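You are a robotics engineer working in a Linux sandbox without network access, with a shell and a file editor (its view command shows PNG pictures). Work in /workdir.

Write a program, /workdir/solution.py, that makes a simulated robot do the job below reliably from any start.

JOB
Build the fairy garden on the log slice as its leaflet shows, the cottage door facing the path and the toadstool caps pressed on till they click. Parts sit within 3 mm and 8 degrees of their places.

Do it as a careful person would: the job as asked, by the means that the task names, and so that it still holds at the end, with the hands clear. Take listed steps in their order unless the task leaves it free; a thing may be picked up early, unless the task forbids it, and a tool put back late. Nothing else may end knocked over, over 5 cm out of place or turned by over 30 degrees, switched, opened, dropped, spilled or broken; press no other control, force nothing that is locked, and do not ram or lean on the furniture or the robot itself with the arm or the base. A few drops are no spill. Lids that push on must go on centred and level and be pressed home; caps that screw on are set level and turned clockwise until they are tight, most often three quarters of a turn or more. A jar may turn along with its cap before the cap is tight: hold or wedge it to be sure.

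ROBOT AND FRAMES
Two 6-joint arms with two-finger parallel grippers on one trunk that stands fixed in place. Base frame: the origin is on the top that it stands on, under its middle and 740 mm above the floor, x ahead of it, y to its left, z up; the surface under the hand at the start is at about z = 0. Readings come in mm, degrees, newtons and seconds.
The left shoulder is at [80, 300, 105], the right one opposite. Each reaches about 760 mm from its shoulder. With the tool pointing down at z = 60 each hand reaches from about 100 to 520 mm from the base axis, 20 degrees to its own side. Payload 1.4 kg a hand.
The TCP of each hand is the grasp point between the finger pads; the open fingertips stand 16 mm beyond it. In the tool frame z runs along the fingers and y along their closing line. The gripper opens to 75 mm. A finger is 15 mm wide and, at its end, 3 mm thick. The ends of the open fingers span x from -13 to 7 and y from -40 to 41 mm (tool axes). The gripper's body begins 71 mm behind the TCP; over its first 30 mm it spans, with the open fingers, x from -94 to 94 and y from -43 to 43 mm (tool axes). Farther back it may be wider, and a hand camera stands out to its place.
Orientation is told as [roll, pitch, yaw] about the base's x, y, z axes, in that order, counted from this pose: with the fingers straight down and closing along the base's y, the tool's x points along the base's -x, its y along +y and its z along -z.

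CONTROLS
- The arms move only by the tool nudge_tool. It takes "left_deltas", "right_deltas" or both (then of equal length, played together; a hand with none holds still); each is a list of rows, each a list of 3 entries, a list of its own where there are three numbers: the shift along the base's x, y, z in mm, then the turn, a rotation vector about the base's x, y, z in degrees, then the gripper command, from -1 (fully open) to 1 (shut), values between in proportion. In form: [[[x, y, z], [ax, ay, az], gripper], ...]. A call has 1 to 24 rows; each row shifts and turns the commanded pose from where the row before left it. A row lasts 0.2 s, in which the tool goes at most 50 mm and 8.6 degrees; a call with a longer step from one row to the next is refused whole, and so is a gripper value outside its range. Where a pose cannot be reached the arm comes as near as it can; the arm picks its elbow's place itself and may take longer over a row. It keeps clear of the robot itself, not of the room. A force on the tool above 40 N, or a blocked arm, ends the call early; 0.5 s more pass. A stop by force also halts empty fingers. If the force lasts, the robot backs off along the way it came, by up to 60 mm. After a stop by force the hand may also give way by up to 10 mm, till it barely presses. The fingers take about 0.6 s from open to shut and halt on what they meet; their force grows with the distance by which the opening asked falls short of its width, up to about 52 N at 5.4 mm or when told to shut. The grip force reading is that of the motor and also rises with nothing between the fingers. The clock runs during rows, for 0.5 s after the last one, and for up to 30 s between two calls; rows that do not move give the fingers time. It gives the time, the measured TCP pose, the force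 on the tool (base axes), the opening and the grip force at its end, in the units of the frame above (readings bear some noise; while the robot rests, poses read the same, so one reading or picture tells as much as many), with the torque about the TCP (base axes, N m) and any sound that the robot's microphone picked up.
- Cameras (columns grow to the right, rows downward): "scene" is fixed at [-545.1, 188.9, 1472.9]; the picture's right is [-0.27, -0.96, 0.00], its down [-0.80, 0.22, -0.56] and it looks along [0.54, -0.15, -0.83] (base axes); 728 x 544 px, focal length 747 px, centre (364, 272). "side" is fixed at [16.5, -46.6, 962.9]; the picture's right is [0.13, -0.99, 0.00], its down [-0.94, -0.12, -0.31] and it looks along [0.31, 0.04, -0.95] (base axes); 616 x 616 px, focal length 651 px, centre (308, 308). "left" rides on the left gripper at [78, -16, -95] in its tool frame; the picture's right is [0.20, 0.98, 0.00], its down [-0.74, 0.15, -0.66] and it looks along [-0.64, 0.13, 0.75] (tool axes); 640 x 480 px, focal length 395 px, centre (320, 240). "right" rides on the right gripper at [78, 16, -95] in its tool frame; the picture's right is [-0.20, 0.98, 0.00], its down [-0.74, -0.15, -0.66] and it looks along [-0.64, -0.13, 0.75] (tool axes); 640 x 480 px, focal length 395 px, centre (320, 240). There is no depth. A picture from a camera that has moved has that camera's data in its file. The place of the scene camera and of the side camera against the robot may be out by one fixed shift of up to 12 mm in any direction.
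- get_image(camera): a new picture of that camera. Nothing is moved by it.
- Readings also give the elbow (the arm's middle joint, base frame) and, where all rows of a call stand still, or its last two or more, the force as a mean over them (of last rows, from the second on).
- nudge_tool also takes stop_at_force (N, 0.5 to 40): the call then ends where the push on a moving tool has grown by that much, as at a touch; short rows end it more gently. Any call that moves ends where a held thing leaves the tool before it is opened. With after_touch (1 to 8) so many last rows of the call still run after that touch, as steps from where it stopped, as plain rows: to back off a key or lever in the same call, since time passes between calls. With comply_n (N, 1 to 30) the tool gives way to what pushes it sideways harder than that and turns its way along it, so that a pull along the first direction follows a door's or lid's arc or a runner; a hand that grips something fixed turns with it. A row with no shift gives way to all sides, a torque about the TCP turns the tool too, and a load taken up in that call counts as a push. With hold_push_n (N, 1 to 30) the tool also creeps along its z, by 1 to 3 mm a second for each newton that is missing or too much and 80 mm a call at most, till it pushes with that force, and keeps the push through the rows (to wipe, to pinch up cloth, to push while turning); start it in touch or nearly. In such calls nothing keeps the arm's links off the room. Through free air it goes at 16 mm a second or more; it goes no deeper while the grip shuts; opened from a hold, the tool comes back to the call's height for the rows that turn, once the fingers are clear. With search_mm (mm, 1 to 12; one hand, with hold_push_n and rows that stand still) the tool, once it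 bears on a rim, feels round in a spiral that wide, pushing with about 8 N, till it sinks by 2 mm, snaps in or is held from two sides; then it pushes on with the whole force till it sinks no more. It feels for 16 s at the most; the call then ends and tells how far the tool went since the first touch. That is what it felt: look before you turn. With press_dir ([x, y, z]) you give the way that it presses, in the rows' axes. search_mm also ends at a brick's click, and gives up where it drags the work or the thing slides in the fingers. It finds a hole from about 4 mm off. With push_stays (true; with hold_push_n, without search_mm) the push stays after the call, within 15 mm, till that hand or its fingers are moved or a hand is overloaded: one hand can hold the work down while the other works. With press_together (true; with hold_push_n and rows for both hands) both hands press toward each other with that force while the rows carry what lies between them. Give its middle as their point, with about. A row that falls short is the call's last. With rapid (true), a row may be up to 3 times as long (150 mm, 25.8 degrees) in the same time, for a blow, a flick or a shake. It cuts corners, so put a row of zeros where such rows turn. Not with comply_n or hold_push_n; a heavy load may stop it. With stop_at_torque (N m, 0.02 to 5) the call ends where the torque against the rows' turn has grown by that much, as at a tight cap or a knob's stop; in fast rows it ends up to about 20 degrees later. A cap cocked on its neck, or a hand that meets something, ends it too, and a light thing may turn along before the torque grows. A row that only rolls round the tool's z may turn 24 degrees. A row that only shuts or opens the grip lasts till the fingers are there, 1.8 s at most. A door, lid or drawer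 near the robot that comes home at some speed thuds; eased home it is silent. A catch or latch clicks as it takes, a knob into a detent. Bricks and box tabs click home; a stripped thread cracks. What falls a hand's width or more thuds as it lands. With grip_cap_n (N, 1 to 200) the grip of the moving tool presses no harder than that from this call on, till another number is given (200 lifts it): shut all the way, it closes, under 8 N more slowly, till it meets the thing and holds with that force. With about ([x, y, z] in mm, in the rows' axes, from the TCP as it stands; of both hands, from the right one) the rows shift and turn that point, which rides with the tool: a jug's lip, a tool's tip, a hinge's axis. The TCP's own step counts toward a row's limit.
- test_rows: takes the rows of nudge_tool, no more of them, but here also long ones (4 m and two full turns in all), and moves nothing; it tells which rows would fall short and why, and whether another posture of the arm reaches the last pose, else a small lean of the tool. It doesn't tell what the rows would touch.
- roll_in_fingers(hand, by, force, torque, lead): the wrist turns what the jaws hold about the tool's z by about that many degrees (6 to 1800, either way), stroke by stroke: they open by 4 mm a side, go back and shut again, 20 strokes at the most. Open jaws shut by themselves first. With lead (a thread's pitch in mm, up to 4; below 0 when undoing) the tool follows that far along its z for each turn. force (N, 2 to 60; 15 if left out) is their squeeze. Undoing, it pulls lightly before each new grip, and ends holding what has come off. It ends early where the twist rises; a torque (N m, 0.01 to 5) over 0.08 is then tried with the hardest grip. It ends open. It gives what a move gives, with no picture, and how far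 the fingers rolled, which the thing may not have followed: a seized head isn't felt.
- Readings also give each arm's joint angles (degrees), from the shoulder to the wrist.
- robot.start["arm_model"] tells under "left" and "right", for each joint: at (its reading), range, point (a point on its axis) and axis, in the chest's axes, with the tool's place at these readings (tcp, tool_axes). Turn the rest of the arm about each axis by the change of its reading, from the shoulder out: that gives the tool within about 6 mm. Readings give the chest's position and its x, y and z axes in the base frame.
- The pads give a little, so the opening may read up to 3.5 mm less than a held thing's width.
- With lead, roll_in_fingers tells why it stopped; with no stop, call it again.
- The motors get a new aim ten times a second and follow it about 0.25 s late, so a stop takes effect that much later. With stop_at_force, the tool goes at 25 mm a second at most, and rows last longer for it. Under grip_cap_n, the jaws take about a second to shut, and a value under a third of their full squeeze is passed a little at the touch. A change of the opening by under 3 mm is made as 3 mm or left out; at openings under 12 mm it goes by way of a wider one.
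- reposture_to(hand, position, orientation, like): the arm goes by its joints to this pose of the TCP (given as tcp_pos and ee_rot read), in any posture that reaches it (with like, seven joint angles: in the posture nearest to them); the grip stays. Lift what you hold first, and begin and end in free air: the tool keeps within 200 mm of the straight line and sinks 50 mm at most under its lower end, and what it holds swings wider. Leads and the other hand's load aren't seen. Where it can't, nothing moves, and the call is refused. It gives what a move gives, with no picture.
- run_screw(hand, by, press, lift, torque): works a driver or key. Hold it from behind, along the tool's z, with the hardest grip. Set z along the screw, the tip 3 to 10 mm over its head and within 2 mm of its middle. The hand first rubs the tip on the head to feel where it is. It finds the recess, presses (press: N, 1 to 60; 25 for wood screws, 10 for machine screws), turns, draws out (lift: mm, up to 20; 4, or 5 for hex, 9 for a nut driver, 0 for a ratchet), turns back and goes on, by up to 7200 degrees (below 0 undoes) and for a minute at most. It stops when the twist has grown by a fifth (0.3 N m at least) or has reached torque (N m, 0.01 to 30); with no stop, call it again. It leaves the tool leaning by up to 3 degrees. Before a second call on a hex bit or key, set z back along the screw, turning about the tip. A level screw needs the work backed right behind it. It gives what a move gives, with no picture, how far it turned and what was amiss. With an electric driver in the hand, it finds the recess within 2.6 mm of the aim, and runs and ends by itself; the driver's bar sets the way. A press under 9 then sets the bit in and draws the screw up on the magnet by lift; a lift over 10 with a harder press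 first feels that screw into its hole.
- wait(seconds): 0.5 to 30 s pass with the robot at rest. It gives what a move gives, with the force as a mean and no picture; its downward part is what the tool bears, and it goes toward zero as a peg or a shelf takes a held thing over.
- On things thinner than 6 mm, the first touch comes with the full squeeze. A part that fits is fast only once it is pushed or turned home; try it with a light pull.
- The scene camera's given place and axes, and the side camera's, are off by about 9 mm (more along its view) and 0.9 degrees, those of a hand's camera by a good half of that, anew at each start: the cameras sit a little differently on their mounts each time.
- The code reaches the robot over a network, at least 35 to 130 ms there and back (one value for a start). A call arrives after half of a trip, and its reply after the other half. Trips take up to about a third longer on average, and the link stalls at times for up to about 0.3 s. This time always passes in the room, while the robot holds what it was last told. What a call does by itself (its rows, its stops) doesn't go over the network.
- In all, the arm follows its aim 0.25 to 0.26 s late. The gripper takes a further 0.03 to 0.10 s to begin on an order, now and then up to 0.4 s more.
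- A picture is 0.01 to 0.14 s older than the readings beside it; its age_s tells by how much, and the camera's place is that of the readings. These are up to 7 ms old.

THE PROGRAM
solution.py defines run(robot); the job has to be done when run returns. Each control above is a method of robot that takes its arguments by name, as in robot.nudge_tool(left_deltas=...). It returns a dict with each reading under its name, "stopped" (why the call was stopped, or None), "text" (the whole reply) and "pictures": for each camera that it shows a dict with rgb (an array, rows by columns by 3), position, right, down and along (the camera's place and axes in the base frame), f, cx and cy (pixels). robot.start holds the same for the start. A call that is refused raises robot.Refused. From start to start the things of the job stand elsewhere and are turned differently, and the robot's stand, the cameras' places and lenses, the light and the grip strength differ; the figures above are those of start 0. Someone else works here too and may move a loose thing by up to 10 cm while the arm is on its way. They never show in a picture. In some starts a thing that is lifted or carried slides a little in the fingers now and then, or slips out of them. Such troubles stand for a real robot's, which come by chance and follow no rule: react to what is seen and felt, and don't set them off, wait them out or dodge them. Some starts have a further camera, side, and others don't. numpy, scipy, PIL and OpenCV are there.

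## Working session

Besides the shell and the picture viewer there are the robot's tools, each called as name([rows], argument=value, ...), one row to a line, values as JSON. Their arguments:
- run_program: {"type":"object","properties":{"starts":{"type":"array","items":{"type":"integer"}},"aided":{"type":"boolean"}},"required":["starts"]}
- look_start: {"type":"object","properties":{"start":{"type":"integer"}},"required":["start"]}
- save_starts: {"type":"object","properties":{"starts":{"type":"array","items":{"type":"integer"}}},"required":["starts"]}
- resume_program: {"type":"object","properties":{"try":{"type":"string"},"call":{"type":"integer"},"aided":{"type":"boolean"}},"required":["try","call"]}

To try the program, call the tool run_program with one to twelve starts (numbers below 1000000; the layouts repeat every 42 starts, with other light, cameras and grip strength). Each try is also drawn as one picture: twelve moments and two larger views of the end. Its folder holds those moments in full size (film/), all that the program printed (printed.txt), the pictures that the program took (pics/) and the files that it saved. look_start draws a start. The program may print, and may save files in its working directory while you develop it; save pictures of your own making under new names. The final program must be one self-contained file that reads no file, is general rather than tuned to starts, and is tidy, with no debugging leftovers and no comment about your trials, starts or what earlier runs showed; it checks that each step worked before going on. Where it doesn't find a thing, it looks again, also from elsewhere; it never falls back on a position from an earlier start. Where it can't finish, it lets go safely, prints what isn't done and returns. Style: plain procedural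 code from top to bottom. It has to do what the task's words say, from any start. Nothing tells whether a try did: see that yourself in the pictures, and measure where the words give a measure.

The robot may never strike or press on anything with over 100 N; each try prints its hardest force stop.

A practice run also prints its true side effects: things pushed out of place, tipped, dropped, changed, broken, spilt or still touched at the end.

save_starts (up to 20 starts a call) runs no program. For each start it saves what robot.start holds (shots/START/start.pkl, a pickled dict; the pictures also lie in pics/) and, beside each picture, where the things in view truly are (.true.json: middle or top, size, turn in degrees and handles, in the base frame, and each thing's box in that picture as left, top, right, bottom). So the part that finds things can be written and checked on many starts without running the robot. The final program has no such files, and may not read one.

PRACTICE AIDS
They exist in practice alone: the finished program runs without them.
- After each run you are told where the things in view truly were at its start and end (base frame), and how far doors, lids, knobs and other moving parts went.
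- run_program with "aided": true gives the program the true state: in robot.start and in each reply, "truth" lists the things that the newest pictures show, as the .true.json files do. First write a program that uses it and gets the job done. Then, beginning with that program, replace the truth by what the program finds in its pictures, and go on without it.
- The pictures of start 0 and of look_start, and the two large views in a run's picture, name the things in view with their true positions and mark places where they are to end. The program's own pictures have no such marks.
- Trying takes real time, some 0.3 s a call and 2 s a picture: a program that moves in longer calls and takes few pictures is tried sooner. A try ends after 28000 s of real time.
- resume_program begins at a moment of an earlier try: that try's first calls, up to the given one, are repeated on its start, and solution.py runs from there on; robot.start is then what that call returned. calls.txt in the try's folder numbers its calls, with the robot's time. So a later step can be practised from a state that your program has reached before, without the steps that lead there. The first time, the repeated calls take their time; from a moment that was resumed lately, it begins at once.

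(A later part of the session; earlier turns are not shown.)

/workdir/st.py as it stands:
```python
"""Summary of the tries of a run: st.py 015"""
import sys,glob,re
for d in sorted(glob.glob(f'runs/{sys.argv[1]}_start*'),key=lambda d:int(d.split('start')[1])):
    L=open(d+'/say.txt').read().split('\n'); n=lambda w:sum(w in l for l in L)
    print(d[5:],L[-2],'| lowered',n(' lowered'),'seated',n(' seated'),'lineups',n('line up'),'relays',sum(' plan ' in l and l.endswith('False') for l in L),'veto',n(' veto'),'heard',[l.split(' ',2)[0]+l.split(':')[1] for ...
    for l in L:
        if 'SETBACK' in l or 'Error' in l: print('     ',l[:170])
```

run_program(starts=[840029,840027,840030,840035,840036,840037,840038,840039,840040,840041,840004,840012])

```text
start 840029: the program ran to its end; ended at 879 s after 739 calls; force stops 0; side effects: none; picture: runs/029_start840029/film.png
truly, at the start (base frame, mm): log slice middle [281.0, -189.0, 23.0], turned 86.0 degrees; fairy cottage middle [298.0, -506.0, 30.0], turned 6.0 degrees; cottage roof middle [114.0, -490.0, 19.0], turned -115.0 degrees; chimney pot middle [186.0, 106.0, 17.0], turned 36.0 degrees; toy lantern middle [242.0, 189.0, 49.0], turned -90.0 degrees; toadstool stem middle [348.0, 88.0, 24.0], turned 98.0 degrees; toadstool stem middle [275.0, 276.0, 24.0], turned -94.0 degrees; toadstool stem middle [153.0, 18.0, 24.0], turned 112.0 degrees; picket fence middle [310.0, -389.0, 31.0], turned -96.0 degrees; picket fence middle [353.0, -394.0, 31.0], turned -96.0 degrees; rose arch middle [397.0, -399.0, 50.0], turned -96.0 degrees; toadstool cap middle [352.0, 201.0, 10.0], turned 125.0 degrees; toadstool cap middle [527.0, 73.0, 10.0], turned 101.0 degrees; toadstool cap middle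 [359.0, 27.0, 10.0], turned -137.0 degrees; fence holder middle [353.0, -394.0, 10.0], turned -96.0 degrees; fairy garden leaflet middle [587.0, -190.0, 133.0], turned -94.0 degrees
truly, at the end (base frame, mm): log slice middle [281.0, -189.0, 23.0], turned 86.0 degrees; fairy cottage middle [229.0, -185.0, 58.0], turned 86.0 degrees; cottage roof middle [228.0, -186.0, 99.0], turned 86.0 degrees; chimney pot middle [228.0, -186.0, 125.0], turned 3.0 degrees; toy lantern middle [291.0, -134.0, 67.0], turned -155.0 degrees; toadstool stem middle [270.0, -273.0, 51.0], turned 37.0 degrees; toadstool stem middle [234.0, -110.0, 51.0], turned -160.0 degrees; toadstool stem middle [217.0, -255.0, 51.0], turned 102.0 degrees; picket fence middle [335.0, -259.0, 49.0], turned 58.0 degrees; picket fence middle [344.0, -127.0, 49.0], turned -66.0 degrees; rose arch middle [368.0, -195.0, 68.0], turned -94.0 degrees; toadstool cap middle [270.0, -273.0, 76.0], turned 47.0 degrees; toadstool cap middle [234.0, -110.0, 76.0], turned 96.0 degrees; toadstool cap middle [217.0, -255.0, 76.0], turned 132.0 degrees; fence holder middle [353.0, -394.0, 10.0], turned -96.0 degrees; thumb nut middle [292.0, 470.0, 7.0], turned -90.0 degrees
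Setback: the cottage isn't where it was
The garden is built.

start 840027: the program ran to its end; ended at 918 s after 771 calls; force stops 0; side effects: none; picture: runs/029_start840027/film.png
truly, at the start (base frame, mm): log slice middle [311.0, -143.0, 23.0], turned -89.0 degrees; fairy cottage middle [404.0, -502.0, 30.0], turned -151.0 degrees; cottage roof middle [139.0, -434.0, 19.0], turned 145.0 degrees; chimney pot middle [317.0, 80.0, 8.0], turned -83.0 degrees; toy lantern middle [255.0, 186.0, 49.0], turned -81.0 degrees; toadstool stem middle [350.0, 92.0, 24.0], turned 51.0 degrees; toadstool stem middle [146.0, -69.0, 24.0], turned -89.0 degrees; toadstool stem middle [197.0, 200.0, 24.0], turned -140.0 degrees; picket fence middle [263.0, -350.0, 31.0], turned -123.0 degrees; picket fence middle [300.0, -374.0, 31.0], turned -123.0 degrees; rose arch middle [337.0, -399.0, 50.0], turned -123.0 degrees; toadstool cap middle [359.0, 181.0, 10.0], turned 24.0 degrees; toadstool cap middle [142.0, 107.0, 10.0], turned -15.0 degrees; toadstool cap middle [155.0, 256.0, 10.0], turned 67.0 degrees; fence holder middle [300.0, -374.0, 10.0], turned -123.0 degrees; handle bar middle [382.0, 490.0, 32.0], turned -84.0 degrees
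truly, at the end (base frame, mm): log slice middle [311.0, -143.0, 23.0], turned -89.0 degrees; fairy cottage middle [363.0, -142.0, 58.0], turned -88.0 degrees; cottage roof middle [363.0, -141.0, 99.0], turned 92.0 degrees; chimney pot middle [363.0, -141.0, 125.0], turned -40.0 degrees; toy lantern middle [307.0, -200.0, 67.0], turned -107.0 degrees; toadstool stem middle [315.0, -60.0, 51.0], turned 5.0 degrees; toadstool stem middle [369.0, -72.0, 51.0], turned -121.0 degrees; toadstool stem middle [365.0, -219.0, 51.0], turned -168.0 degrees; picket fence middle [250.0, -79.0, 49.0], turned -117.0 degrees; picket fence middle [254.0, -211.0, 49.0], turned -60.0 degrees; rose arch middle [222.0, -145.0, 68.0], turned -89.0 degrees; toadstool cap middle [315.0, -60.0, 76.0], turned 8.0 degrees; toadstool cap middle [369.0, -72.0, 76.0], turned -43.0 degrees; toadstool cap middle [365.0, -219.0, 76.0], turned 26.0 degrees; fence holder middle [299.0, -374.0, 10.0], turned -123.0 degrees; thumb nut middle [292.0, 470.0, 7.0], turned -90.0 degrees
Setback: the right arm would meet the robot itself
The garden is built.

start 840030: the program ran to its end; ended at 890 s after 796 calls; force stops 0; side effects: none; picture: runs/029_start840030/film.png
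truly, at the start (base frame, mm): log slice middle [409.0, 140.0, 23.0], turned -132.0 degrees; fairy cottage middle [189.0, 298.0, 30.0], turned -101.0 degrees; cottage roof middle [213.0, -215.0, 19.0], turned -139.0 degrees; chimney pot middle [499.0, 266.0, 17.0], turned -18.0 degrees; toy lantern middle [588.0, 457.0, 49.0], turned -135.0 degrees; toadstool stem middle [598.0, 549.0, 24.0], turned -123.0 degrees; toadstool stem middle [528.0, 237.0, 24.0], turned -86.0 degrees; toadstool stem middle [208.0, 167.0, 24.0], turned 95.0 degrees; picket fence middle [229.0, -35.0, 31.0], turned -136.0 degrees; picket fence middle [259.0, -66.0, 31.0], turned -136.0 degrees; rose arch middle [290.0, -98.0, 50.0], turned -136.0 degrees; toadstool cap middle [389.0, 412.0, 10.0], turned -37.0 degrees; toadstool cap middle [516.0, 494.0, 10.0], turned 86.0 degrees; toadstool cap middle [638.0, 320.0, 10.0], turned -177.0 degrees; peg holder middle [528.0, 398.0, 10.0], turned -135.0 degrees; fence holder middle [259.0, -66.0, 10.0], turned -136.0 degrees
truly, at the end (base frame, mm): log slice middle [409.0, 140.0, 23.0], turned -132.0 degrees; fairy cottage middle [447.0, 104.0, 58.0], turned -132.0 degrees; cottage roof middle [447.0, 103.0, 99.0], turned -133.0 degrees; chimney pot middle [448.0, 103.0, 125.0], turned -19.0 degrees; toy lantern middle [367.0, 102.0, 67.0], turned 146.0 degrees; toadstool stem middle [396.0, 48.0, 51.0], turned -161.0 degrees; toadstool stem middle [501.0, 151.0, 51.0], turned -133.0 degrees; toadstool stem middle [470.0, 197.0, 51.0], turned 170.0 degrees; picket fence middle [410.0, 228.0, 49.0], turned -161.0 degrees; picket fence middle [320.0, 131.0, 49.0], turned -104.0 degrees; rose arch middle [344.0, 199.0, 68.0], turned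 -132.0 degrees; toadstool cap middle [501.0, 151.0, 76.0], turned -66.0 degrees; toadstool cap middle [470.0, 197.0, 76.0], turned 48.0 degrees; toadstool cap middle [396.0, 48.0, 76.0], turned 153.0 degrees; pump barrel middle [-143.0, -360.0, 67.0], turned -135.0 degrees; fence holder middle [259.0, -66.0, 10.0], turned -136.0 degrees
Setback: the cottage isn't where it was
The garden is built.

start 840035: the program ran to its end; ended at 1910 s after 1216 calls; force stops 0; side effects: none; picture: runs/029_start840035/film.png
truly, at the start (base frame, mm): log slice middle [290.0, 63.0, 23.0], turned -84.0 degrees; fairy cottage middle [252.0, -139.0, 30.0], turned -24.0 degrees; cottage roof middle [299.0, -280.0, 19.0], turned -122.0 degrees; chimney pot middle [127.0, 188.0, 17.0], turned -57.0 degrees; toy lantern middle [190.0, 422.0, 49.0], turned -90.0 degrees; toadstool stem middle [379.0, 404.0, 24.0], turned -106.0 degrees; toadstool stem middle [304.0, 312.0, 24.0], turned 27.0 degrees; toadstool stem middle [212.0, 520.0, 24.0], turned -25.0 degrees; picket fence middle [340.0, -164.0, 31.0], turned -80.0 degrees; picket fence middle [383.0, -157.0, 31.0], turned -80.0 degrees; rose arch middle [427.0, -149.0, 50.0], turned -80.0 degrees; toadstool cap middle [65.0, 109.0, 10.0], turned -72.0 degrees; toadstool cap middle [331.0, 257.0, 10.0], turned 178.0 degrees; toadstool cap middle [15.0, 417.0, 10.0], turned -67.0 degrees; fence holder middle [383.0, -157.0, 10.0], turned -80.0 degrees; fairy garden leaflet middle [545.0, 132.0, 133.0], turned -90.0 degrees
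truly, at the end (base frame, mm): log slice middle [290.0, 63.0, 23.0], turned -84.0 degrees; fairy cottage middle [342.0, 68.0, 58.0], turned -84.0 degrees; cottage roof middle [342.0, 68.0, 99.0], turned -84.0 degrees; chimney pot middle [342.0, 68.0, 125.0], turned -79.0 degrees; toy lantern middle [190.0, 422.0, 49.0], turned -90.0 degrees; toadstool stem middle [350.0, -8.0, 51.0], turned -24.0 degrees; toadstool stem middle [288.0, 147.0, 51.0], turned -52.0 degrees; picket fence middle [340.0, -164.0, 31.0], turned -80.0 degrees; picket fence middle [383.0, -157.0, 31.0], turned -80.0 degrees; rose arch middle [427.0, -149.0, 50.0], turned -80.0 degrees; toadstool cap middle [288.0, 147.0, 76.0], turned -23.0 degrees; toadstool cap middle [343.0, 139.0, 76.0], turned 156.0 degrees; toadstool cap middle [15.0, 417.0, 10.0], turned -67.0 degrees; peg holder middle [191.0, 338.0, 10.0], turned -90.0 degrees; pump barrel middle [253.0, -656.0, 67.0], turned -90.0 degrees; fence holder middle [383.0, -157.0, 10.0], turned -80.0 degrees
Setback: a cap wasn't found
Setback: a cap wasn't found
Setback: a cap wasn't found
Setback: a cap wasn't found
Setback: a cap wasn't found
Setback: a cap wasn't found
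Not done: cap, lantern, fence, fence, arch

start 840036: the program ran to its end; ended at 859 s after 751 calls; force stops 0; side effects: none; picture: runs/029_start840036/film.png
truly, at the start (base frame, mm): log slice middle [346.0, -169.0, 23.0], turned -82.0 degrees; fairy cottage middle [290.0, -450.0, 30.0], turned 13.0 degrees; cottage roof middle [176.0, -522.0, 19.0], turned -108.0 degrees; chimney pot middle [344.0, 30.0, 17.0], turned -44.0 degrees; toy lantern middle [220.0, 172.0, 49.0], turned -89.0 degrees; toadstool stem middle [297.0, 29.0, 24.0], turned -59.0 degrees; toadstool stem middle [104.0, 168.0, 24.0], turned -40.0 degrees; toadstool stem middle [170.0, 265.0, 24.0], turned -24.0 degrees; picket fence middle [418.0, -406.0, 31.0], turned -117.0 degrees; picket fence middle [457.0, -426.0, 31.0], turned -117.0 degrees; rose arch middle [497.0, -446.0, 50.0], turned -117.0 degrees; toadstool cap middle [424.0, 164.0, 10.0], turned 91.0 degrees; toadstool cap middle [310.0, 194.0, 10.0], turned -167.0 degrees; toadstool cap middle [439.0, 102.0, 10.0], turned -63.0 degrees; fence holder middle [457.0, -426.0, 10.0], turned -117.0 degrees; handle bar middle [382.0, 490.0, 32.0], turned -84.0 degrees
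truly, at the end (base frame, mm): log slice middle [346.0, -169.0, 23.0], turned -82.0 degrees; fairy cottage middle [398.0, -161.0, 58.0], turned -82.0 degrees; cottage roof middle [398.0, -162.0, 99.0], turned -82.0 degrees; chimney pot middle [398.0, -162.0, 125.0], turned -64.0 degrees; toy lantern middle [348.0, -225.0, 67.0], turned -175.0 degrees; toadstool stem middle [396.0, -91.0, 51.0], turned -51.0 degrees; toadstool stem middle [408.0, -237.0, 51.0], turned -137.0 degrees; toadstool stem middle [340.0, -85.0, 51.0], turned -102.0 degrees; picket fence middle [278.0, -111.0, 49.0], turned -110.0 degrees; picket fence middle [296.0, -243.0, 49.0], turned -54.0 degrees; rose arch middle [258.0, -181.0, 68.0], turned -82.0 degrees; toadstool cap middle [396.0, -91.0, 76.0], turned 23.0 degrees; toadstool cap middle [340.0, -85.0, 76.0], turned -137.0 degrees; toadstool cap middle [408.0, -237.0, 76.0], turned -57.0 degrees; thumb nut middle [292.0, 470.0, 7.0], turned -90.0 degrees; handle bar middle [382.0, 490.0, 32.0], turned -84.0 degrees
Setback: the cap isn't where it was
The garden is built.

start 840037: the program ran to its end; ended at 906 s after 781 calls; force stops 0; side effects: none; picture: runs/029_start840037/film.png
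truly, at the start (base frame, mm): log slice middle [287.0, -163.0, 23.0], turned 90.0 degrees; fairy cottage middle [153.0, -350.0, 30.0], turned -52.0 degrees; cottage roof middle [221.0, -476.0, 19.0], turned 80.0 degrees; chimney pot middle [273.0, -3.0, 17.0], turned -83.0 degrees; toy lantern middle [263.0, 224.0, 49.0], turned -87.0 degrees; toadstool stem middle [450.0, 2.0, 24.0], turned -150.0 degrees; toadstool stem middle [205.0, 228.0, 8.0], turned 83.0 degrees; toadstool stem middle [435.0, 63.0, 24.0], turned -7.0 degrees; picket fence middle [376.0, -440.0, 31.0], turned -95.0 degrees; picket fence middle [420.0, -444.0, 31.0], turned -95.0 degrees; rose arch middle [464.0, -448.0, 50.0], turned -95.0 degrees; toadstool cap middle [128.0, 30.0, 10.0], turned 151.0 degrees; toadstool cap middle [342.0, 220.0, 10.0], turned 71.0 degrees; toadstool cap middle [454.0, -78.0, 10.0], turned -85.0 degrees; handle bar middle [382.0, 490.0, 32.0], turned -84.0 degrees; fence holder middle [420.0, -444.0, 10.0], turned -95.0 degrees
truly, at the end (base frame, mm): log slice middle [287.0, -163.0, 23.0], turned 90.0 degrees; fairy cottage middle [235.0, -163.0, 58.0], turned 90.0 degrees; cottage roof middle [234.0, -164.0, 99.0], turned -90.0 degrees; chimney pot middle [234.0, -164.0, 125.0], turned -81.0 degrees; toy lantern middle [293.0, -107.0, 67.0], turned -150.0 degrees; toadstool stem middle [226.0, -233.0, 51.0], turned -93.0 degrees; toadstool stem middle [235.0, -87.0, 51.0], turned -68.0 degrees; toadstool stem middle [280.0, -247.0, 51.0], turned -27.0 degrees; picket fence middle [345.0, -230.0, 49.0], turned 61.0 degrees; picket fence middle [346.0, -97.0, 49.0], turned 118.0 degrees; rose arch middle [375.0, -164.0, 68.0], turned -90.0 degrees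; toadstool cap middle [226.0, -233.0, 76.0], turned 61.0 degrees; toadstool cap middle [235.0, -87.0, 76.0], turned -48.0 degrees; toadstool cap middle [280.0, -247.0, 76.0], turned -98.0 degrees; thumb nut middle [292.0, 470.0, 7.0], turned -90.0 degrees; handle bar middle [382.0, 490.0, 32.0], turned -84.0 degrees
The garden is built.

start 840038: the program ran to its end; ended at 1416 s after 1048 calls; force stops 0; side effects: none; picture: runs/029_start840038/film.png
truly, at the start (base frame, mm): log slice middle [311.0, 34.0, 23.0], turned -91.0 degrees; fairy cottage middle [137.0, -147.0, 30.0], turned 39.0 degrees; cottage roof middle [227.0, -271.0, 19.0], turned 7.0 degrees; chimney pot middle [381.0, 395.0, 17.0], turned 30.0 degrees; toy lantern middle [263.0, 400.0, 49.0], turned -92.0 degrees; toadstool stem middle [123.0, 205.0, 24.0], turned -142.0 degrees; toadstool stem middle [187.0, 401.0, 24.0], turned 136.0 degrees; toadstool stem middle [310.0, 306.0, 8.0], turned 68.0 degrees; picket fence middle [379.0, -233.0, 31.0], turned -60.0 degrees; picket fence middle [417.0, -211.0, 31.0], turned -60.0 degrees; rose arch middle [455.0, -189.0, 50.0], turned -60.0 degrees; toadstool cap middle [103.0, 142.0, 10.0], turned -176.0 degrees; toadstool cap middle [354.0, 320.0, 10.0], turned 149.0 degrees; toadstool cap middle [234.0, 512.0, 10.0], turned -131.0 degrees; fence holder middle [417.0, -211.0, 10.0], turned -60.0 degrees; peg holder middle [260.0, 316.0, 10.0], turned -92.0 degrees
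truly, at the end (base frame, mm): log slice middle [311.0, 34.0, 23.0], turned -91.0 degrees; fairy cottage middle [364.0, 34.0, 58.0], turned -91.0 degrees; cottage roof middle [364.0, 35.0, 99.0], turned 89.0 degrees; chimney pot middle [364.0, 35.0, 125.0], turned 44.0 degrees; toy lantern middle [304.0, -22.0, 67.0], turned 133.0 degrees; toadstool stem middle [372.0, 103.0, 51.0], turned -49.0 degrees; toadstool stem middle [362.0, -43.0, 51.0], turned 94.0 degrees; picket fence middle [254.0, 101.0, 49.0], turned 61.0 degrees; picket fence middle [251.0, -31.0, 49.0], turned -63.0 degrees; rose arch middle [223.0, 36.0, 68.0], turned -91.0 degrees; toadstool cap middle [362.0, -43.0, 76.0], turned -179.0 degrees; toadstool cap middle [319.0, 118.0, 76.0], turned -17.0 degrees; toadstool cap middle [372.0, 103.0, 76.0], turned 7.0 degrees; peg holder middle [260.0, 316.0, 10.0], turned -92.0 degrees; fence holder middle [417.0, -211.0, 10.0], turned -60.0 degrees; pump barrel middle [303.0, -706.0, 67.0], turned -90.0 degrees
Setback: the cottage isn't where it was
Setback: the left arm found no free way
Setback: a stem wasn't found
Setback: a stem wasn't found
The garden is built.

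start 840039: the program ran to its end; ended at 955 s after 818 calls; force stops 0; side effects: none; picture: runs/029_start840039/film.png
truly, at the start (base frame, mm): log slice middle [256.0, 36.0, 23.0], turned 86.0 degrees; fairy cottage middle [72.0, -152.0, 30.0], turned 121.0 degrees; cottage roof middle [161.0, -211.0, 19.0], turned -46.0 degrees; chimney pot middle [399.0, 308.0, 17.0], turned 93.0 degrees; toy lantern middle [278.0, 380.0, 49.0], turned -103.0 degrees; toadstool stem middle [386.0, 473.0, 24.0], turned 120.0 degrees; toadstool stem middle [399.0, 428.0, 24.0], turned 157.0 degrees; toadstool stem middle [462.0, 94.0, 24.0], turned -65.0 degrees; picket fence middle [325.0, -196.0, 31.0], turned -77.0 degrees; picket fence middle [367.0, -186.0, 31.0], turned -77.0 degrees; rose arch middle [410.0, -176.0, 50.0], turned -77.0 degrees; toadstool cap middle [427.0, 262.0, 10.0], turned -5.0 degrees; toadstool cap middle [456.0, 182.0, 10.0], turned 161.0 degrees; toadstool cap middle [144.0, 212.0, 10.0], turned -38.0 degrees; fence holder middle [367.0, -186.0, 10.0], turned -77.0 degrees; peg holder middle [258.0, 299.0, 10.0], turned -103.0 degrees
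truly, at the end (base frame, mm): log slice middle [256.0, 36.0, 23.0], turned 86.0 degrees; fairy cottage middle [203.0, 39.0, 58.0], turned 86.0 degrees; cottage roof middle [203.0, 40.0, 99.0], turned 86.0 degrees; chimney pot middle [203.0, 40.0, 125.0], turned -15.0 degrees; toy lantern middle [266.0, 91.0, 67.0], turned -155.0 degrees; toadstool stem middle [243.0, -47.0, 51.0], turned -36.0 degrees; toadstool stem middle [191.0, -29.0, 51.0], turned 11.0 degrees; toadstool stem middle [210.0, 116.0, 51.0], turned -111.0 degrees; picket fence middle [309.0, -35.0, 49.0], turned 57.0 degrees; picket fence middle [319.0, 97.0, 49.0], turned 113.0 degrees; rose arch middle [344.0, 29.0, 68.0], turned -94.0 degrees; toadstool cap middle [191.0, -29.0, 76.0], turned -58.0 degrees; toadstool cap middle [243.0, -47.0, 76.0], turned 94.0 degrees; toadstool cap middle [210.0, 116.0, 76.0], turned -135.0 degrees; peg holder middle [258.0, 299.0, 10.0], turned -103.0 degrees; fence holder middle [367.0, -186.0, 10.0], turned -77.0 degrees
Setback: the roof isn't where it was
Setback: the stem slipped out of the fingers
The garden is built.

start 840040: the program ran to its end; ended at 818 s after 758 calls; force stops 0; side effects: none; picture: runs/029_start840040/film.png
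truly, at the start (base frame, mm): log slice middle [304.0, -197.0, 23.0], turned -90.0 degrees; fairy cottage middle [166.0, -392.0, 30.0], turned 119.0 degrees; cottage roof middle [306.0, -526.0, 19.0], turned -162.0 degrees; chimney pot middle [401.0, 149.0, 17.0], turned -78.0 degrees; toy lantern middle [242.0, 189.0, 49.0], turned -90.0 degrees; toadstool stem middle [92.0, 57.0, 24.0], turned 104.0 degrees; toadstool stem middle [457.0, 72.0, 24.0], turned 159.0 degrees; toadstool stem middle [380.0, 84.0, 24.0], turned -24.0 degrees; picket fence middle [366.0, -384.0, 31.0], turned -110.0 degrees; picket fence middle [407.0, -399.0, 31.0], turned -110.0 degrees; rose arch middle [449.0, -414.0, 50.0], turned -110.0 degrees; toadstool cap middle [180.0, -14.0, 10.0], turned -86.0 degrees; toadstool cap middle [134.0, -181.0, 10.0], turned 108.0 degrees; toadstool cap middle [359.0, 26.0, 10.0], turned -6.0 degrees; fence holder middle [407.0, -399.0, 10.0], turned -110.0 degrees; handle bar middle [382.0, 490.0, 32.0], turned -84.0 degrees
truly, at the end (base frame, mm): log slice middle [304.0, -197.0, 23.0], turned -90.0 degrees; fairy cottage middle [356.0, -196.0, 58.0], turned -90.0 degrees; cottage roof middle [355.0, -197.0, 99.0], turned -90.0 degrees; chimney pot middle [355.0, -197.0, 125.0], turned -105.0 degrees; toy lantern middle [299.0, -252.0, 67.0], turned -151.0 degrees; toadstool stem middle [364.0, -126.0, 51.0], turned 58.0 degrees; toadstool stem middle [356.0, -273.0, 51.0], turned 148.0 degrees; toadstool stem middle [310.0, -112.0, 51.0], turned -55.0 degrees; picket fence middle [245.0, -131.0, 49.0], turned -118.0 degrees; picket fence middle [245.0, -263.0, 49.0], turned -62.0 degrees; rose arch middle [216.0, -197.0, 68.0], turned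 -90.0 degrees; toadstool cap middle [364.0, -126.0, 76.0], turned -116.0 degrees; toadstool cap middle [356.0, -273.0, 76.0], turned 106.0 degrees; toadstool cap middle [310.0, -112.0, 76.0], turned -17.0 degrees; thumb nut middle [292.0, 470.0, 7.0], turned -90.0 degrees; fence holder middle [406.0, -399.0, 10.0], turned -110.0 degrees
The garden is built.

start 840041: the program ran to its end; ended at 870 s after 772 calls; force stops 0; side effects: none; picture: runs/029_start840041/film.png
truly, at the start (base frame, mm): log slice middle [324.0, -125.0, 23.0], turned 54.0 degrees; fairy cottage middle [489.0, -354.0, 30.0], turned 89.0 degrees; cottage roof middle [393.0, -322.0, 19.0], turned 38.0 degrees; chimney pot middle [183.0, 43.0, 17.0], turned 65.0 degrees; toy lantern middle [37.0, 93.0, 49.0], turned -45.0 degrees; toadstool stem middle [117.0, -61.0, 24.0], turned -167.0 degrees; toadstool stem middle [241.0, 100.0, 24.0], turned -165.0 degrees; toadstool stem middle [-65.0, -55.0, 24.0], turned -107.0 degrees; picket fence middle [534.0, -258.0, 31.0], turned -57.0 degrees; picket fence middle [570.0, -234.0, 31.0], turned -57.0 degrees; rose arch middle [607.0, -210.0, 50.0], turned -57.0 degrees; toadstool cap middle [268.0, 161.0, 10.0], turned 55.0 degrees; toadstool cap middle [125.0, 111.0, 10.0], turned 100.0 degrees; toadstool cap middle [140.0, 268.0, 10.0], turned -37.0 degrees; fence holder middle [570.0, -234.0, 10.0], turned -57.0 degrees; fairy garden leaflet middle [613.0, 30.0, 133.0], turned -38.0 degrees
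truly, at the end (base frame, mm): log slice middle [324.0, -125.0, 23.0], turned 54.0 degrees; fairy cottage middle [282.0, -94.0, 58.0], turned 54.0 degrees; cottage roof middle [281.0, -94.0, 99.0], turned 54.0 degrees; chimney pot middle [281.0, -95.0, 125.0], turned 28.0 degrees; toy lantern middle [362.0, -83.0, 67.0], turned -126.0 degrees; toadstool stem middle [234.0, -145.0, 51.0], turned 111.0 degrees; toadstool stem middle [270.0, -189.0, 51.0], turned 144.0 degrees; toadstool stem middle [326.0, -33.0, 51.0], turned -158.0 degrees; picket fence middle [333.0, -213.0, 49.0], turned 26.0 degrees; picket fence middle [411.0, -106.0, 49.0], turned 81.0 degrees; rose arch middle [395.0, -176.0, 68.0], turned -125.0 degrees; toadstool cap middle [234.0, -145.0, 76.0], turned 45.0 degrees; toadstool cap middle [270.0, -189.0, 76.0], turned 139.0 degrees; toadstool cap middle [326.0, -33.0, 76.0], turned 18.0 degrees; handle bar middle [-76.0, 404.0, 32.0], turned -39.0 degrees; peg holder middle [97.0, 33.0, 10.0], turned -45.0 degrees
The garden is built.

start 840004: the program ran to its end; ended at 1200 s after 980 calls; force stops 0; side effects: none; picture: runs/029_start840004/film.png
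truly, at the start (base frame, mm): log slice middle [351.0, 27.0, 23.0], turned -84.0 degrees; fairy cottage middle [41.0, -123.0, 30.0], turned -57.0 degrees; cottage roof middle [162.0, -113.0, 19.0], turned 79.0 degrees; chimney pot middle [312.0, 220.0, 17.0], turned -80.0 degrees; toy lantern middle [230.0, 392.0, 49.0], turned -91.0 degrees; toadstool stem middle [166.0, 374.0, 8.0], turned -78.0 degrees; toadstool stem middle [241.0, 489.0, 24.0], turned 66.0 degrees; toadstool stem middle [162.0, 188.0, 24.0], turned -94.0 degrees; picket fence middle [405.0, -173.0, 31.0], turned -102.0 degrees; picket fence middle [448.0, -182.0, 31.0], turned -102.0 degrees; rose arch middle [492.0, -192.0, 50.0], turned -102.0 degrees; toadstool cap middle [123.0, -19.0, 10.0], turned 100.0 degrees; toadstool cap middle [345.0, 266.0, 10.0], turned 83.0 degrees; toadstool cap middle [391.0, 212.0, 10.0], turned 103.0 degrees; fence holder middle [448.0, -182.0, 10.0], turned -102.0 degrees; peg holder middle [228.0, 308.0, 10.0], turned -91.0 degrees
truly, at the end (base frame, mm): log slice middle [351.0, 27.0, 23.0], turned -84.0 degrees; fairy cottage middle [403.0, 31.0, 58.0], turned -84.0 degrees; cottage roof middle [403.0, 31.0, 99.0], turned 96.0 degrees; chimney pot middle [402.0, 31.0, 125.0], turned -73.0 degrees; toy lantern middle [350.0, -30.0, 67.0], turned 170.0 degrees; toadstool stem middle [410.0, -44.0, 51.0], turned 54.0 degrees; toadstool stem middle [404.0, 102.0, 51.0], turned 10.0 degrees; toadstool stem middle [349.0, 111.0, 51.0], turned -84.0 degrees; picket fence middle [286.0, 87.0, 49.0], turned -112.0 degrees; picket fence middle [298.0, -45.0, 49.0], turned -56.0 degrees; rose arch middle [263.0, 18.0, 68.0], turned -84.0 degrees; toadstool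 cap middle [349.0, 111.0, 76.0], turned 149.0 degrees; toadstool cap middle [404.0, 102.0, 76.0], turned 53.0 degrees; toadstool cap middle [410.0, -44.0, 76.0], turned 48.0 degrees; peg holder middle [228.0, 308.0, 10.0], turned -91.0 degrees; fence holder middle [448.0, -182.0, 10.0], turned -102.0 degrees
Setback: a stem wasn't found
The garden is built.

start 840012: the program ran to its end; ended at 1059 s after 815 calls; force stops 0; side effects: none; picture: runs/029_start840012/film.png
truly, at the start (base frame, mm): log slice middle [328.0, -72.0, 23.0], turned 77.0 degrees; fairy cottage middle [13.0, -163.0, 30.0], turned 156.0 degrees; cottage roof middle [220.0, -280.0, 19.0], turned -94.0 degrees; chimney pot middle [372.0, 206.0, 17.0], turned 73.0 degrees; toy lantern middle [242.0, 289.0, 49.0], turned -90.0 degrees; toadstool stem middle [343.0, 104.0, 24.0], turned -28.0 degrees; toadstool stem middle [69.0, 136.0, 24.0], turned 176.0 degrees; toadstool stem middle [124.0, 263.0, 24.0], turned -171.0 degrees; picket fence middle [409.0, -284.0, 31.0], turned -89.0 degrees; picket fence middle [453.0, -283.0, 31.0], turned -89.0 degrees; rose arch middle [497.0, -282.0, 50.0], turned -89.0 degrees; toadstool cap middle [360.0, 161.0, 10.0], turned 83.0 degrees; toadstool cap middle [307.0, 317.0, 10.0], turned 35.0 degrees; toadstool cap middle [441.0, 169.0, 10.0], turned -33.0 degrees; fence holder middle [453.0, -283.0, 10.0], turned -89.0 degrees; peg holder middle [242.0, 205.0, 10.0], turned -90.0 degrees
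truly, at the end (base frame, mm): log slice middle [328.0, -72.0, 23.0], turned 77.0 degrees; fairy cottage middle [277.0, -60.0, 58.0], turned 78.0 degrees; cottage roof middle [276.0, -59.0, 99.0], turned -102.0 degrees; chimney pot middle [277.0, -59.0, 125.0], turned 33.0 degrees; toy lantern middle [346.0, -18.0, 67.0], turned -118.0 degrees; toadstool stem middle [254.0, -126.0, 51.0], turned -73.0 degrees; toadstool stem middle [303.0, -152.0, 51.0], turned -91.0 degrees; toadstool stem middle [295.0, 14.0, 51.0], turned 24.0 degrees; picket fence middle [371.0, -149.0, 49.0], turned -131.0 degrees; picket fence middle [400.0, -20.0, 49.0], turned -75.0 degrees; rose arch middle [413.0, -91.0, 68.0], turned -103.0 degrees; toadstool cap middle [254.0, -126.0, 76.0], turned 132.0 degrees; toadstool cap middle [303.0, -152.0, 76.0], turned 5.0 degrees; toadstool cap middle [295.0, 14.0, 76.0], turned -29.0 degrees; peg holder middle [242.0, 205.0, 10.0], turned -90.0 degrees; thumb nut middle [292.0, 570.0, 7.0], turned -90.0 degrees
Setback: the left arm would meet the robot itself
Setback: the left arm would meet the robot itself
Setback: the left arm would meet the robot itself
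Setback: the right arm would meet the robot itself
Setback: a move of the right hand ended early: out of reach
Setback: the right arm would meet the robot itself
Setback: the left arm would meet the robot itself
Setback: the right arm would meet the robot itself
Setback: the cap isn't where it was
The garden is built.
```

```bash
cd /workdir; python st.py 029; grep -n " cap \[\|confirm cap\|SETBACK\| found" runs/029_start840035/say.txt | cut -c1-200 | head -50
```

```text
029_start840004 980 1200s cpu 119.25 | lowered 15 seated 10 lineups 68 relays 1 veto 0 heard []
      475 612s SETBACK a stem wasn't found
029_start840012 815 1059s cpu 148.69 | lowered 13 seated 10 lineups 46 relays 0 veto 10 heard []
      293 383s SETBACK the left arm would meet the robot itself
      343 443s SETBACK the left arm would meet the robot itself
      348 455s SETBACK the left arm would meet the robot itself
      356 475s SETBACK the right arm would meet the robot itself
      364 497s SETBACK a move of the right hand ended early: out of reach
      387 548s SETBACK the right arm would meet the robot itself
      398 577s SETBACK the left arm would meet the robot itself
      415 610s SETBACK the right arm would meet the robot itself
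      453 655s SETBACK the cap isn't where it was
029_start840027 771 918s cpu 84.86 | lowered 13 seated 10 lineups 43 relays 2 veto 1 heard []
      498 611s SETBACK the right arm would meet the robot itself
029_start840029 739 879s cpu 75.61 | lowered 14 seated 11 lineups 46 relays 0 veto 0 heard []
      81 152s SETBACK the cottage isn't where it was
029_start840030 796 890s cpu 65.93 | lowered 13 seated 10 lineups 55 relays 0 veto 0 heard []
      99 185s SETBACK the cottage isn't where it was
029_start840035 1216 1910s cpu 133.34 | lowered 8 seated 6 lineups 28 relays 0 veto 0 heard []
      552 708s SETBACK a cap wasn't found
      675 944s SETBACK a cap wasn't found
      812 1197s SETBACK a cap wasn't found
      940 1434s SETBACK a cap wasn't found
      1089 1698s SETBACK a cap wasn't found
      1211 1898s SETBACK a cap wasn't found
029_start840036 751 859s cpu 68.55 | lowered 13 seated 10 lineups 49 relays 0 veto 0 heard []
      366 442s SETBACK the cap isn't where it was
029_start840037 781 906s cpu 80.72 | lowered 13 seated 10 lineups 54 relays 1 veto 0 heard []
029_start840038 1048 1416s cpu 143.46 | lowered 13 seated 10 lineups 53 relays 1 veto 2 heard []
      99 187s SETBACK the cottage isn't where it was
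      147 295s SETBACK the left arm found no free way
      476 689s SETBACK a stem wasn't found
      588 867s SETBACK a stem wasn't found
029_start840039 818 955s cpu 78.13 | lowered 13 seated 10 lineups 56 relays 0 veto 0 heard []
      155 235s SETBACK the roof isn't where it was
      348 453s SETBACK the stem slipped out of the fingers
029_start840040 758 818s cpu 71.4 | lowered 14 seated 10 lineups 55 relays 0 veto 0 heard []
029_start840041 772 870s cpu 84.91 | lowered 14 seated 11 lineups 53 relays 1 veto 0 heard []
38:78 122s cap [(0.05, 349.0, -14.0), (0.03, 346.0, 136.0), (-0.0, 289.0, 143.0)]
39:78 122s cap [(0.74, 64.0, 108.0), (0.69, 22.0, 420.0), (0.65, 336.0, 250.0), (0.54, 360.0, 780.0), (0.35, -136.0, -461.0), (0.23, 895.0, -120.0), (0.17, -128.0, 593.0), (0.11, -150.0, 637.0)]
41:78 122s confirm cap [66.57, 109.97, 9.5] 0.52 [0.54, 0.52, 0.59, 0.5]
43:78 122s confirm cap [22.63, 417.19, 9.5] 0.46 [0.56]
45:78 122s confirm cap [336.02, 249.25, 9.5] 0.53 [0.55, 0.59, 0.57, 0.54, 0.48, 0.54, 0.47]
47:78 122s confirm cap [360.09, 776.73, 9.5] 0.2 [0.29, 0.27, 0.02]
49:78 122s confirm cap [-136.14, -460.58, 9.5] 0.1 [0.12]
56:78 122s cap [(0.05, 349.0, -17.0), (0.03, 349.0, 132.0), (-0.0, 290.0, 140.0)]
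57:78 122s cap [(0.71, 25.0, 419.0), (0.56, 366.0, 778.0), (0.36, -137.0, -463.0), (0.22, 895.0, -125.0), (0.21, 483.0, 279.0), (0.16, -123.0, 594.0)]
59:78 122s confirm cap [24.47, 416.02, 9.5] 0.47 [0.57]
61:78 122s confirm cap [363.06, 776.99, 9.5] 0.2 [0.3, 0.27, 0.01]
63:78 122s confirm cap [-137.14, -462.89, 9.5] 0.1 [0.12]
64:78 122s cap [(0.05, 349.0, -17.0), (0.03, 349.0, 131.0), (-0.0, 290.0, 139.0)]
65:78 122s cap [(0.69, 24.0, 418.0), (0.55, 367.0, 778.0), (0.36, -139.0, -463.0), (0.23, 895.0, -130.0), (0.22, 483.0, 277.0), (0.16, -122.0, 594.0)]
67:78 122s confirm cap [24.79, 415.4, 9.5] 0.46 [0.56]
69:78 122s confirm cap [363.5, 776.55, 9.5] 0.2 [0.29, 0.26, 0.01]
71:78 122s confirm cap [-138.67, -463.23, 9.5] 0.09 [0.11]
73:83 159s cap [(0.05, 349.0, -17.0), (0.03, 349.0, 130.0), (-0.0, 290.0, 139.0)]
74:83 159s cap [(0.66, 26.0, 419.0), (0.42, 363.0, 780.0), (0.36, -139.0, -463.0), (0.23, 895.0, -130.0), (0.23, 484.0, 278.0), (0.16, -123.0, 595.0)]
76:83 159s confirm cap [25.18, 415.43, 9.5] 0.47 [0.57]
78:83 159s confirm cap [363.1, 776.04, 9.5] 0.15 [0.0, 0.29, 0.27, 0.01]
80:83 159s confirm cap [-138.67, -463.22, 9.5] 0.08 [0.1]
83:92 178s cap [(0.05, 349.0, -17.0), (0.03, 349.0, 131.0), (-0.0, 290.0, 139.0)]
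84:92 178s cap [(0.63, 26.0, 420.0), (0.42, 360.0, 778.0), (0.23, 895.0, -130.0), (0.22, 483.0, 277.0), (0.18, -141.0, -371.0), (0.15, -125.0, 595.0)]
86:92 178s confirm cap [25.14, 415.55, 9.5] 0.45 [0.55]
88:92 178s confirm cap [362.72, 776.71, 9.5] 0.14 [0.0, 0.28, 0.27, 0.01]
89:92 178s found [('slice', [291.0, 55.0, 26.0]), ('fence holder', [378.0, -166.0, 10.0]), ('peg holder', [199.0, 332.0, 10.0]), ('cottage', [248.0, -146.0, 30.0]), ('roof', [290.0, -287.0, 19.0]), ('
357:534 669s cap [(0.77, 291.0, 135.0), (0.58, 344.0, 125.0), (0.09, 344.0, -19.0)]
358:534 669s cap [(0.57, 365.0, 776.0), (0.48, 551.0, 130.0), (0.31, -125.0, 108.0), (0.3, -113.0, 618.0), (0.3, 657.0, 23.0), (0.2, -122.0, 549.0)]
360:534 669s confirm cap [358.67, 763.92, 9.5] 0.24 [0.28, 0.24]
362:534 669s confirm cap [549.31, 140.49, 9.5] 0.18 [0.19, 0.21, 0.13, 0.33, 0.0]
363:534 669s cap [(0.78, 291.0, 135.0), (0.58, 344.0, 125.0), (0.09, 344.0, -19.0)]
364:534 669s cap [(0.56, 365.0, 778.0), (0.48, 551.0, 130.0), (0.32, -125.0, 108.0), (0.3, 657.0, 23.0), (0.29, -111.0, 620.0), (0.2, -121.0, 550.0)]
366:534 669s confirm cap [360.17, 789.04, 9.5] 0.24 [0.24, 0.27]
368:534 669s confirm cap [556.06, 143.8, 9.5] 0.16 [0.2, 0.22, 0.07, 0.25, 0.0]
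370:538 677s cap [(0.78, 291.0, 135.0), (0.58, 343.0, 125.0), (0.09, 343.0, -19.0)]
371:538 677s cap [(0.48, 551.0, 130.0), (0.38, 359.0, 780.0), (0.32, -124.0, 109.0), (0.3, 665.0, 17.0), (0.28, -111.0, 620.0), (0.2, -121.0, 550.0)]
373:538 677s confirm cap [548.9, 140.36, 9.5] 0.18 [0.2, 0.23, 0.07, 0.33, 0.02]
375:538 677s confirm cap [359.4, 788.4, 9.5] 0.16 [0.0, 0.23, 0.27]
377:545 694s cap [(0.78, 291.0, 135.0), (0.58, 343.0, 125.0), (0.09, 343.0, -19.0)]
378:545 694s cap [(0.39, 359.0, 780.0), (0.32, -125.0, 108.0), (0.3, -135.0, -464.0), (0.28, -111.0, 618.0), (0.2, 481.0, 276.0), (0.2, -123.0, 549.0)]
380:545 694s confirm cap [359.17, 788.39, 9.5] 0.16 [0.0, 0.23, 0.27]
382:552 708s cap [(0.78, 291.0, 135.0), (0.58, 343.0, 125.0), (0.09, 343.0, -19.0)]
383:552 708s cap [(0.4, 544.0, 144.0), (0.39, 361.0, 781.0), (0.3, -114.0, 618.0), (0.3, -134.0, -467.0), (0.2, 481.0, 276.0), (0.2, -124.0, 548.0)]
385:552 708s confirm cap [543.55, 131.27, 9.5] 0.16 [0.03, 0.29, 0.21, 0.07, 0.26, 0.0]
387:552 708s confirm cap [359.24, 788.73, 9.5] 0.16 [0.0, 0.25, 0.27]
388:552 708s found [('slice', [290.0, 52.0, 26.0]), ('fence holder', [379.0, -168.0, 10.0]), ('peg holder', [198.0, 330.0, 10.0]), ('fence', [335.0, -174.0, 32.0]), ('fence', [378.0, -168.0, 32.0]), (
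389:552 708s SETBACK a cap wasn't found
401:577 765s cap [(0.82, 288.0, 134.0), (0.74, 343.0, 126.0), (0.09, 347.0, -16.0)]
402:577 765s cap [(0.48, 288.0, 175.0), (0.45, 533.0, 156.0), (0.45, 529.0, 178.0), (0.38, 347.0, 158.0), (0.33, 167.0, 59.0), (0.29, 523.0, 300.0)]
```

```bash
cd /workdir; for s in 840029 840030 840038; do grep -m1 -B9 -A22 "cottage isn't" runs/029_start$s/say.txt | grep -v "travel\|stock [sfrpal]\|stock cap\|follow" | cut -c1-180; echo; done
```

```text
76 117s choose [0.67, 0.22, 0.15, 0.14, 0.09] [[0.0, 0.0, 0.0], [-180.0, -0.0, -0.0], [67.0, -67.0, -71.0], [67.0, 67.0, 71.0], [29.0, -107.0, -113.0]]
76 117s confirm pot [181.92, 113.48, 17.05] 0.6 [0.7, 0.59, 0.62, 0.56, 0.6, 0.6]
76 117s found [('slice', [278.0, -182.0, 26.0]), ('fence holder', [351.0, -387.0, 10.0]), ('peg holder', [238.0, 114.0, 10.0]), ('cottage', [297.0, -499.0, 30.0]), ('roof', [112.0,
76 117s ====== cottage (0, 52, 28, 0)
76 117s door [0.2, 0.0, -5.54, -1.72]
76 117s ====== cottage (0, 52, 28, 0)
76 117s plan [296.52, -498.83, 30.05] right 0.42 44 9.0 [0.0, 0.0, 0.0] True
81 152s observe cottage -0.01 0.11 0.85 377 [-0.17, 0.01, 0.07, 1.2, 4.11, 0.3]
81 152s SETBACK the cottage isn't where it was
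98 182s stock cottage 0.0 [(-0.0, 1.0), (0.01, 1.0), (-0.0, 1.0)]
98 182s cottage [(0.0, 227.0, -179.0)]
98 182s cottage [(0.69, 240.0, -484.0), (0.34, 323.0, -418.0)]
98 182s choose [0.58, 0.61, 0.31, 0.33] [[-0.0, -0.0, -180.0], [0.0, 0.0, 0.0], [0.0, 0.0, -90.0], [0.0, 0.0, 105.0]]
98 182s confirm cottage [238.09, -484.61, 30.05] 0.55 [0.49, 0.72, 0.51]
98 182s ====== cottage (0, 52, 28, 0)
98 182s door [0.2, 0.0, 0.1, 0.0]
102 188s door [0.53, 0.0, 0.1, 0.0]
107 198s door [0.53, 0.0, -1.85, 0.0]
107 198s ====== cottage (0, 52, 28, 0)
107 198s plan [238.09, -484.61, 30.05] right 0.48 50 9.0 [0.0, 0.0, 0.0] True

91 168s door [0.2, -0.34, 0.28, -5.32]
91 168s confirm cottage [206.0, 299.84, 30.05] 0.48 [-0.0, -0.0, 0.8, 0.8, 0.67, 0.63, 0.78, 0.63]
91 168s ====== cottage (0, 52, 28, 0)
91 168s plan [206.0, 299.84, 30.05] left 2.28 44 21.0 [0.0, 0.0, 0.0] True
99 185s observe cottage -0.01 0.06 0.76 366 [0.01, 0.02, -0.0, -0.28, -0.67, -0.66]
99 185s SETBACK the cottage isn't where it was
120 227s stock cottage -0.0 [(-0.0, 1.0), (-0.0, 1.0), (-0.0, 1.0)]
120 227s cottage [(0.0, 460.0, 102.0)]
120 227s cottage [(0.89, 151.0, 219.0), (0.45, 408.0, 710.0), (0.44, 70.0, 729.0), (0.43, -41.0, 307.0), (0.4, 34.0, 496.0), (0.3, 254.0, 589.0)]
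120 227s choose [0.8, 0.68, 0.41, 0.28] [[-0.0, -0.0, -105.0], [0.0, 0.0, 75.0], [0.0, 0.0, 165.0], [0.0, 0.0, 0.0]]
120 227s confirm cottage [147.41, 217.04, 30.05] 0.77 [0.84, 0.85, 0.74]
120 227s ====== cottage (0, 52, 28, 0)
120 227s door [0.2, -0.16, 0.1, 0.0]
126 236s door [2.2, -0.16, 0.1, 0.0]
126 236s ====== cottage (0, 52, 28, 0)
126 236s plan [147.41, 217.04, 30.05] right 2.14 44 36.0 [0.0, 0.0, 0.0] True

91 169s choose [0.11, 0.09, 0.08, 0.04, 0.07] [[0.0, 0.0, 0.0], [92.0, 12.0, 12.0], [16.0, -123.0, -116.0], [88.0, -36.0, -34.0], [43.0, 104.0, 99.0]]
91 169s confirm stem [-75.65, 164.81, 23.5] 0.05 [0.06]
91 169s found [('slice', [307.0, 39.0, 26.0]), ('fence holder', [415.0, -205.0, 10.0]), ('peg holder', [254.0, 321.0, 10.0]), ('cottage', [134.0, -143.0, 30.0]), ('roof', [226.0, -
91 169s ====== cottage (0, 52, 28, 0)
91 169s door [0.2, 0.0, -3.53, -0.42]
91 169s ====== cottage (0, 52, 28, 0)
91 169s plan [134.47, -143.43, 30.05] right 1.14 50 21.0 [0.0, 0.0, 0.0] True
99 187s observe cottage -0.02 0.12 0.93 488 [0.04, -0.19, 0.05, -0.5, 4.1, 3.08]
99 187s SETBACK the cottage isn't where it was
119 225s stock cottage -0.0 [(-0.0, 1.0), (-0.01, 1.0), (-0.0, 1.0)]
119 225s cottage [(0.0, 359.0, 39.0)]
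119 225s cottage [(0.84, 142.0, -80.0), (0.42, -57.0, -349.0), (0.42, -73.0, -212.0), (0.31, -77.0, 163.0), (0.25, -259.0, 378.0), (0.23, -90.0, 281.0)]
119 225s choose [0.73, 0.72, 0.31, 0.34] [[-0.0, -0.0, -150.0], [0.0, 0.0, 45.0], [0.0, 0.0, 135.0], [0.0, 0.0, -60.0]]
119 225s confirm cottage [144.36, -79.7, 30.05] 0.68 [0.72, 0.66, 0.76]
119 225s stem [(0.0, 367.0, 109.0), (0.0, 313.0, 123.0), (0.0, 358.0, -37.0)]
119 225s stem [(0.79, -15.0, -45.0), (0.55, 240.0, 35.0), (0.55, 32.0, 190.0), (0.55, 33.0, 190.0), (0.4, -67.0, 176.0), (0.31, -192.0, -438.0)]
119 225s choose [0.04, 0.01, 0.0, 0.01, -0.01] [[0.0, 0.0, 0.0], [78.0, 60.0, 57.0], [43.0, 104.0, 99.0], [63.0, -83.0, -78.0], [16.0, -123.0, -116.0]]
119 225s confirm stem [240.36, 34.76, 61.5] -0.01 [-0.02]
119 225s choose [0.21, 0.2, 0.11, 0.11, 0.13] [[0.0, -131.0, -124.0], [93.0, 0.0, 0.0], [71.0, -71.0, -68.0], [43.0, 104.0, 99.0], [0.0, 0.0, 0.0]]
119 225s confirm stem [32.39, 213.69, 8.0] 0.21 [0.24]
119 225s choose [0.2, 0.22, 0.1, 0.13] [[0.0, -131.0, -124.0], [93.0, 0.0, 0.0], [54.0, 93.0, 89.0], [78.0, -60.0, -57.0]]
119 225s confirm stem [34.39, 213.16, 8.0] 0.19 [0.22]
119 225s choose [0.1, 0.12, 0.11, 0.08, 0.09] [[92.0, -12.0, -12.0], [16.0, 123.0, 116.0], [30.0, -114.0, -108.0], [91.0, 24.0, 23.0], [0.0, 0.0, 0.0]]
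119 225s confirm stem [-72.54, 155.88, 8.0] 0.1 [0.12]
```

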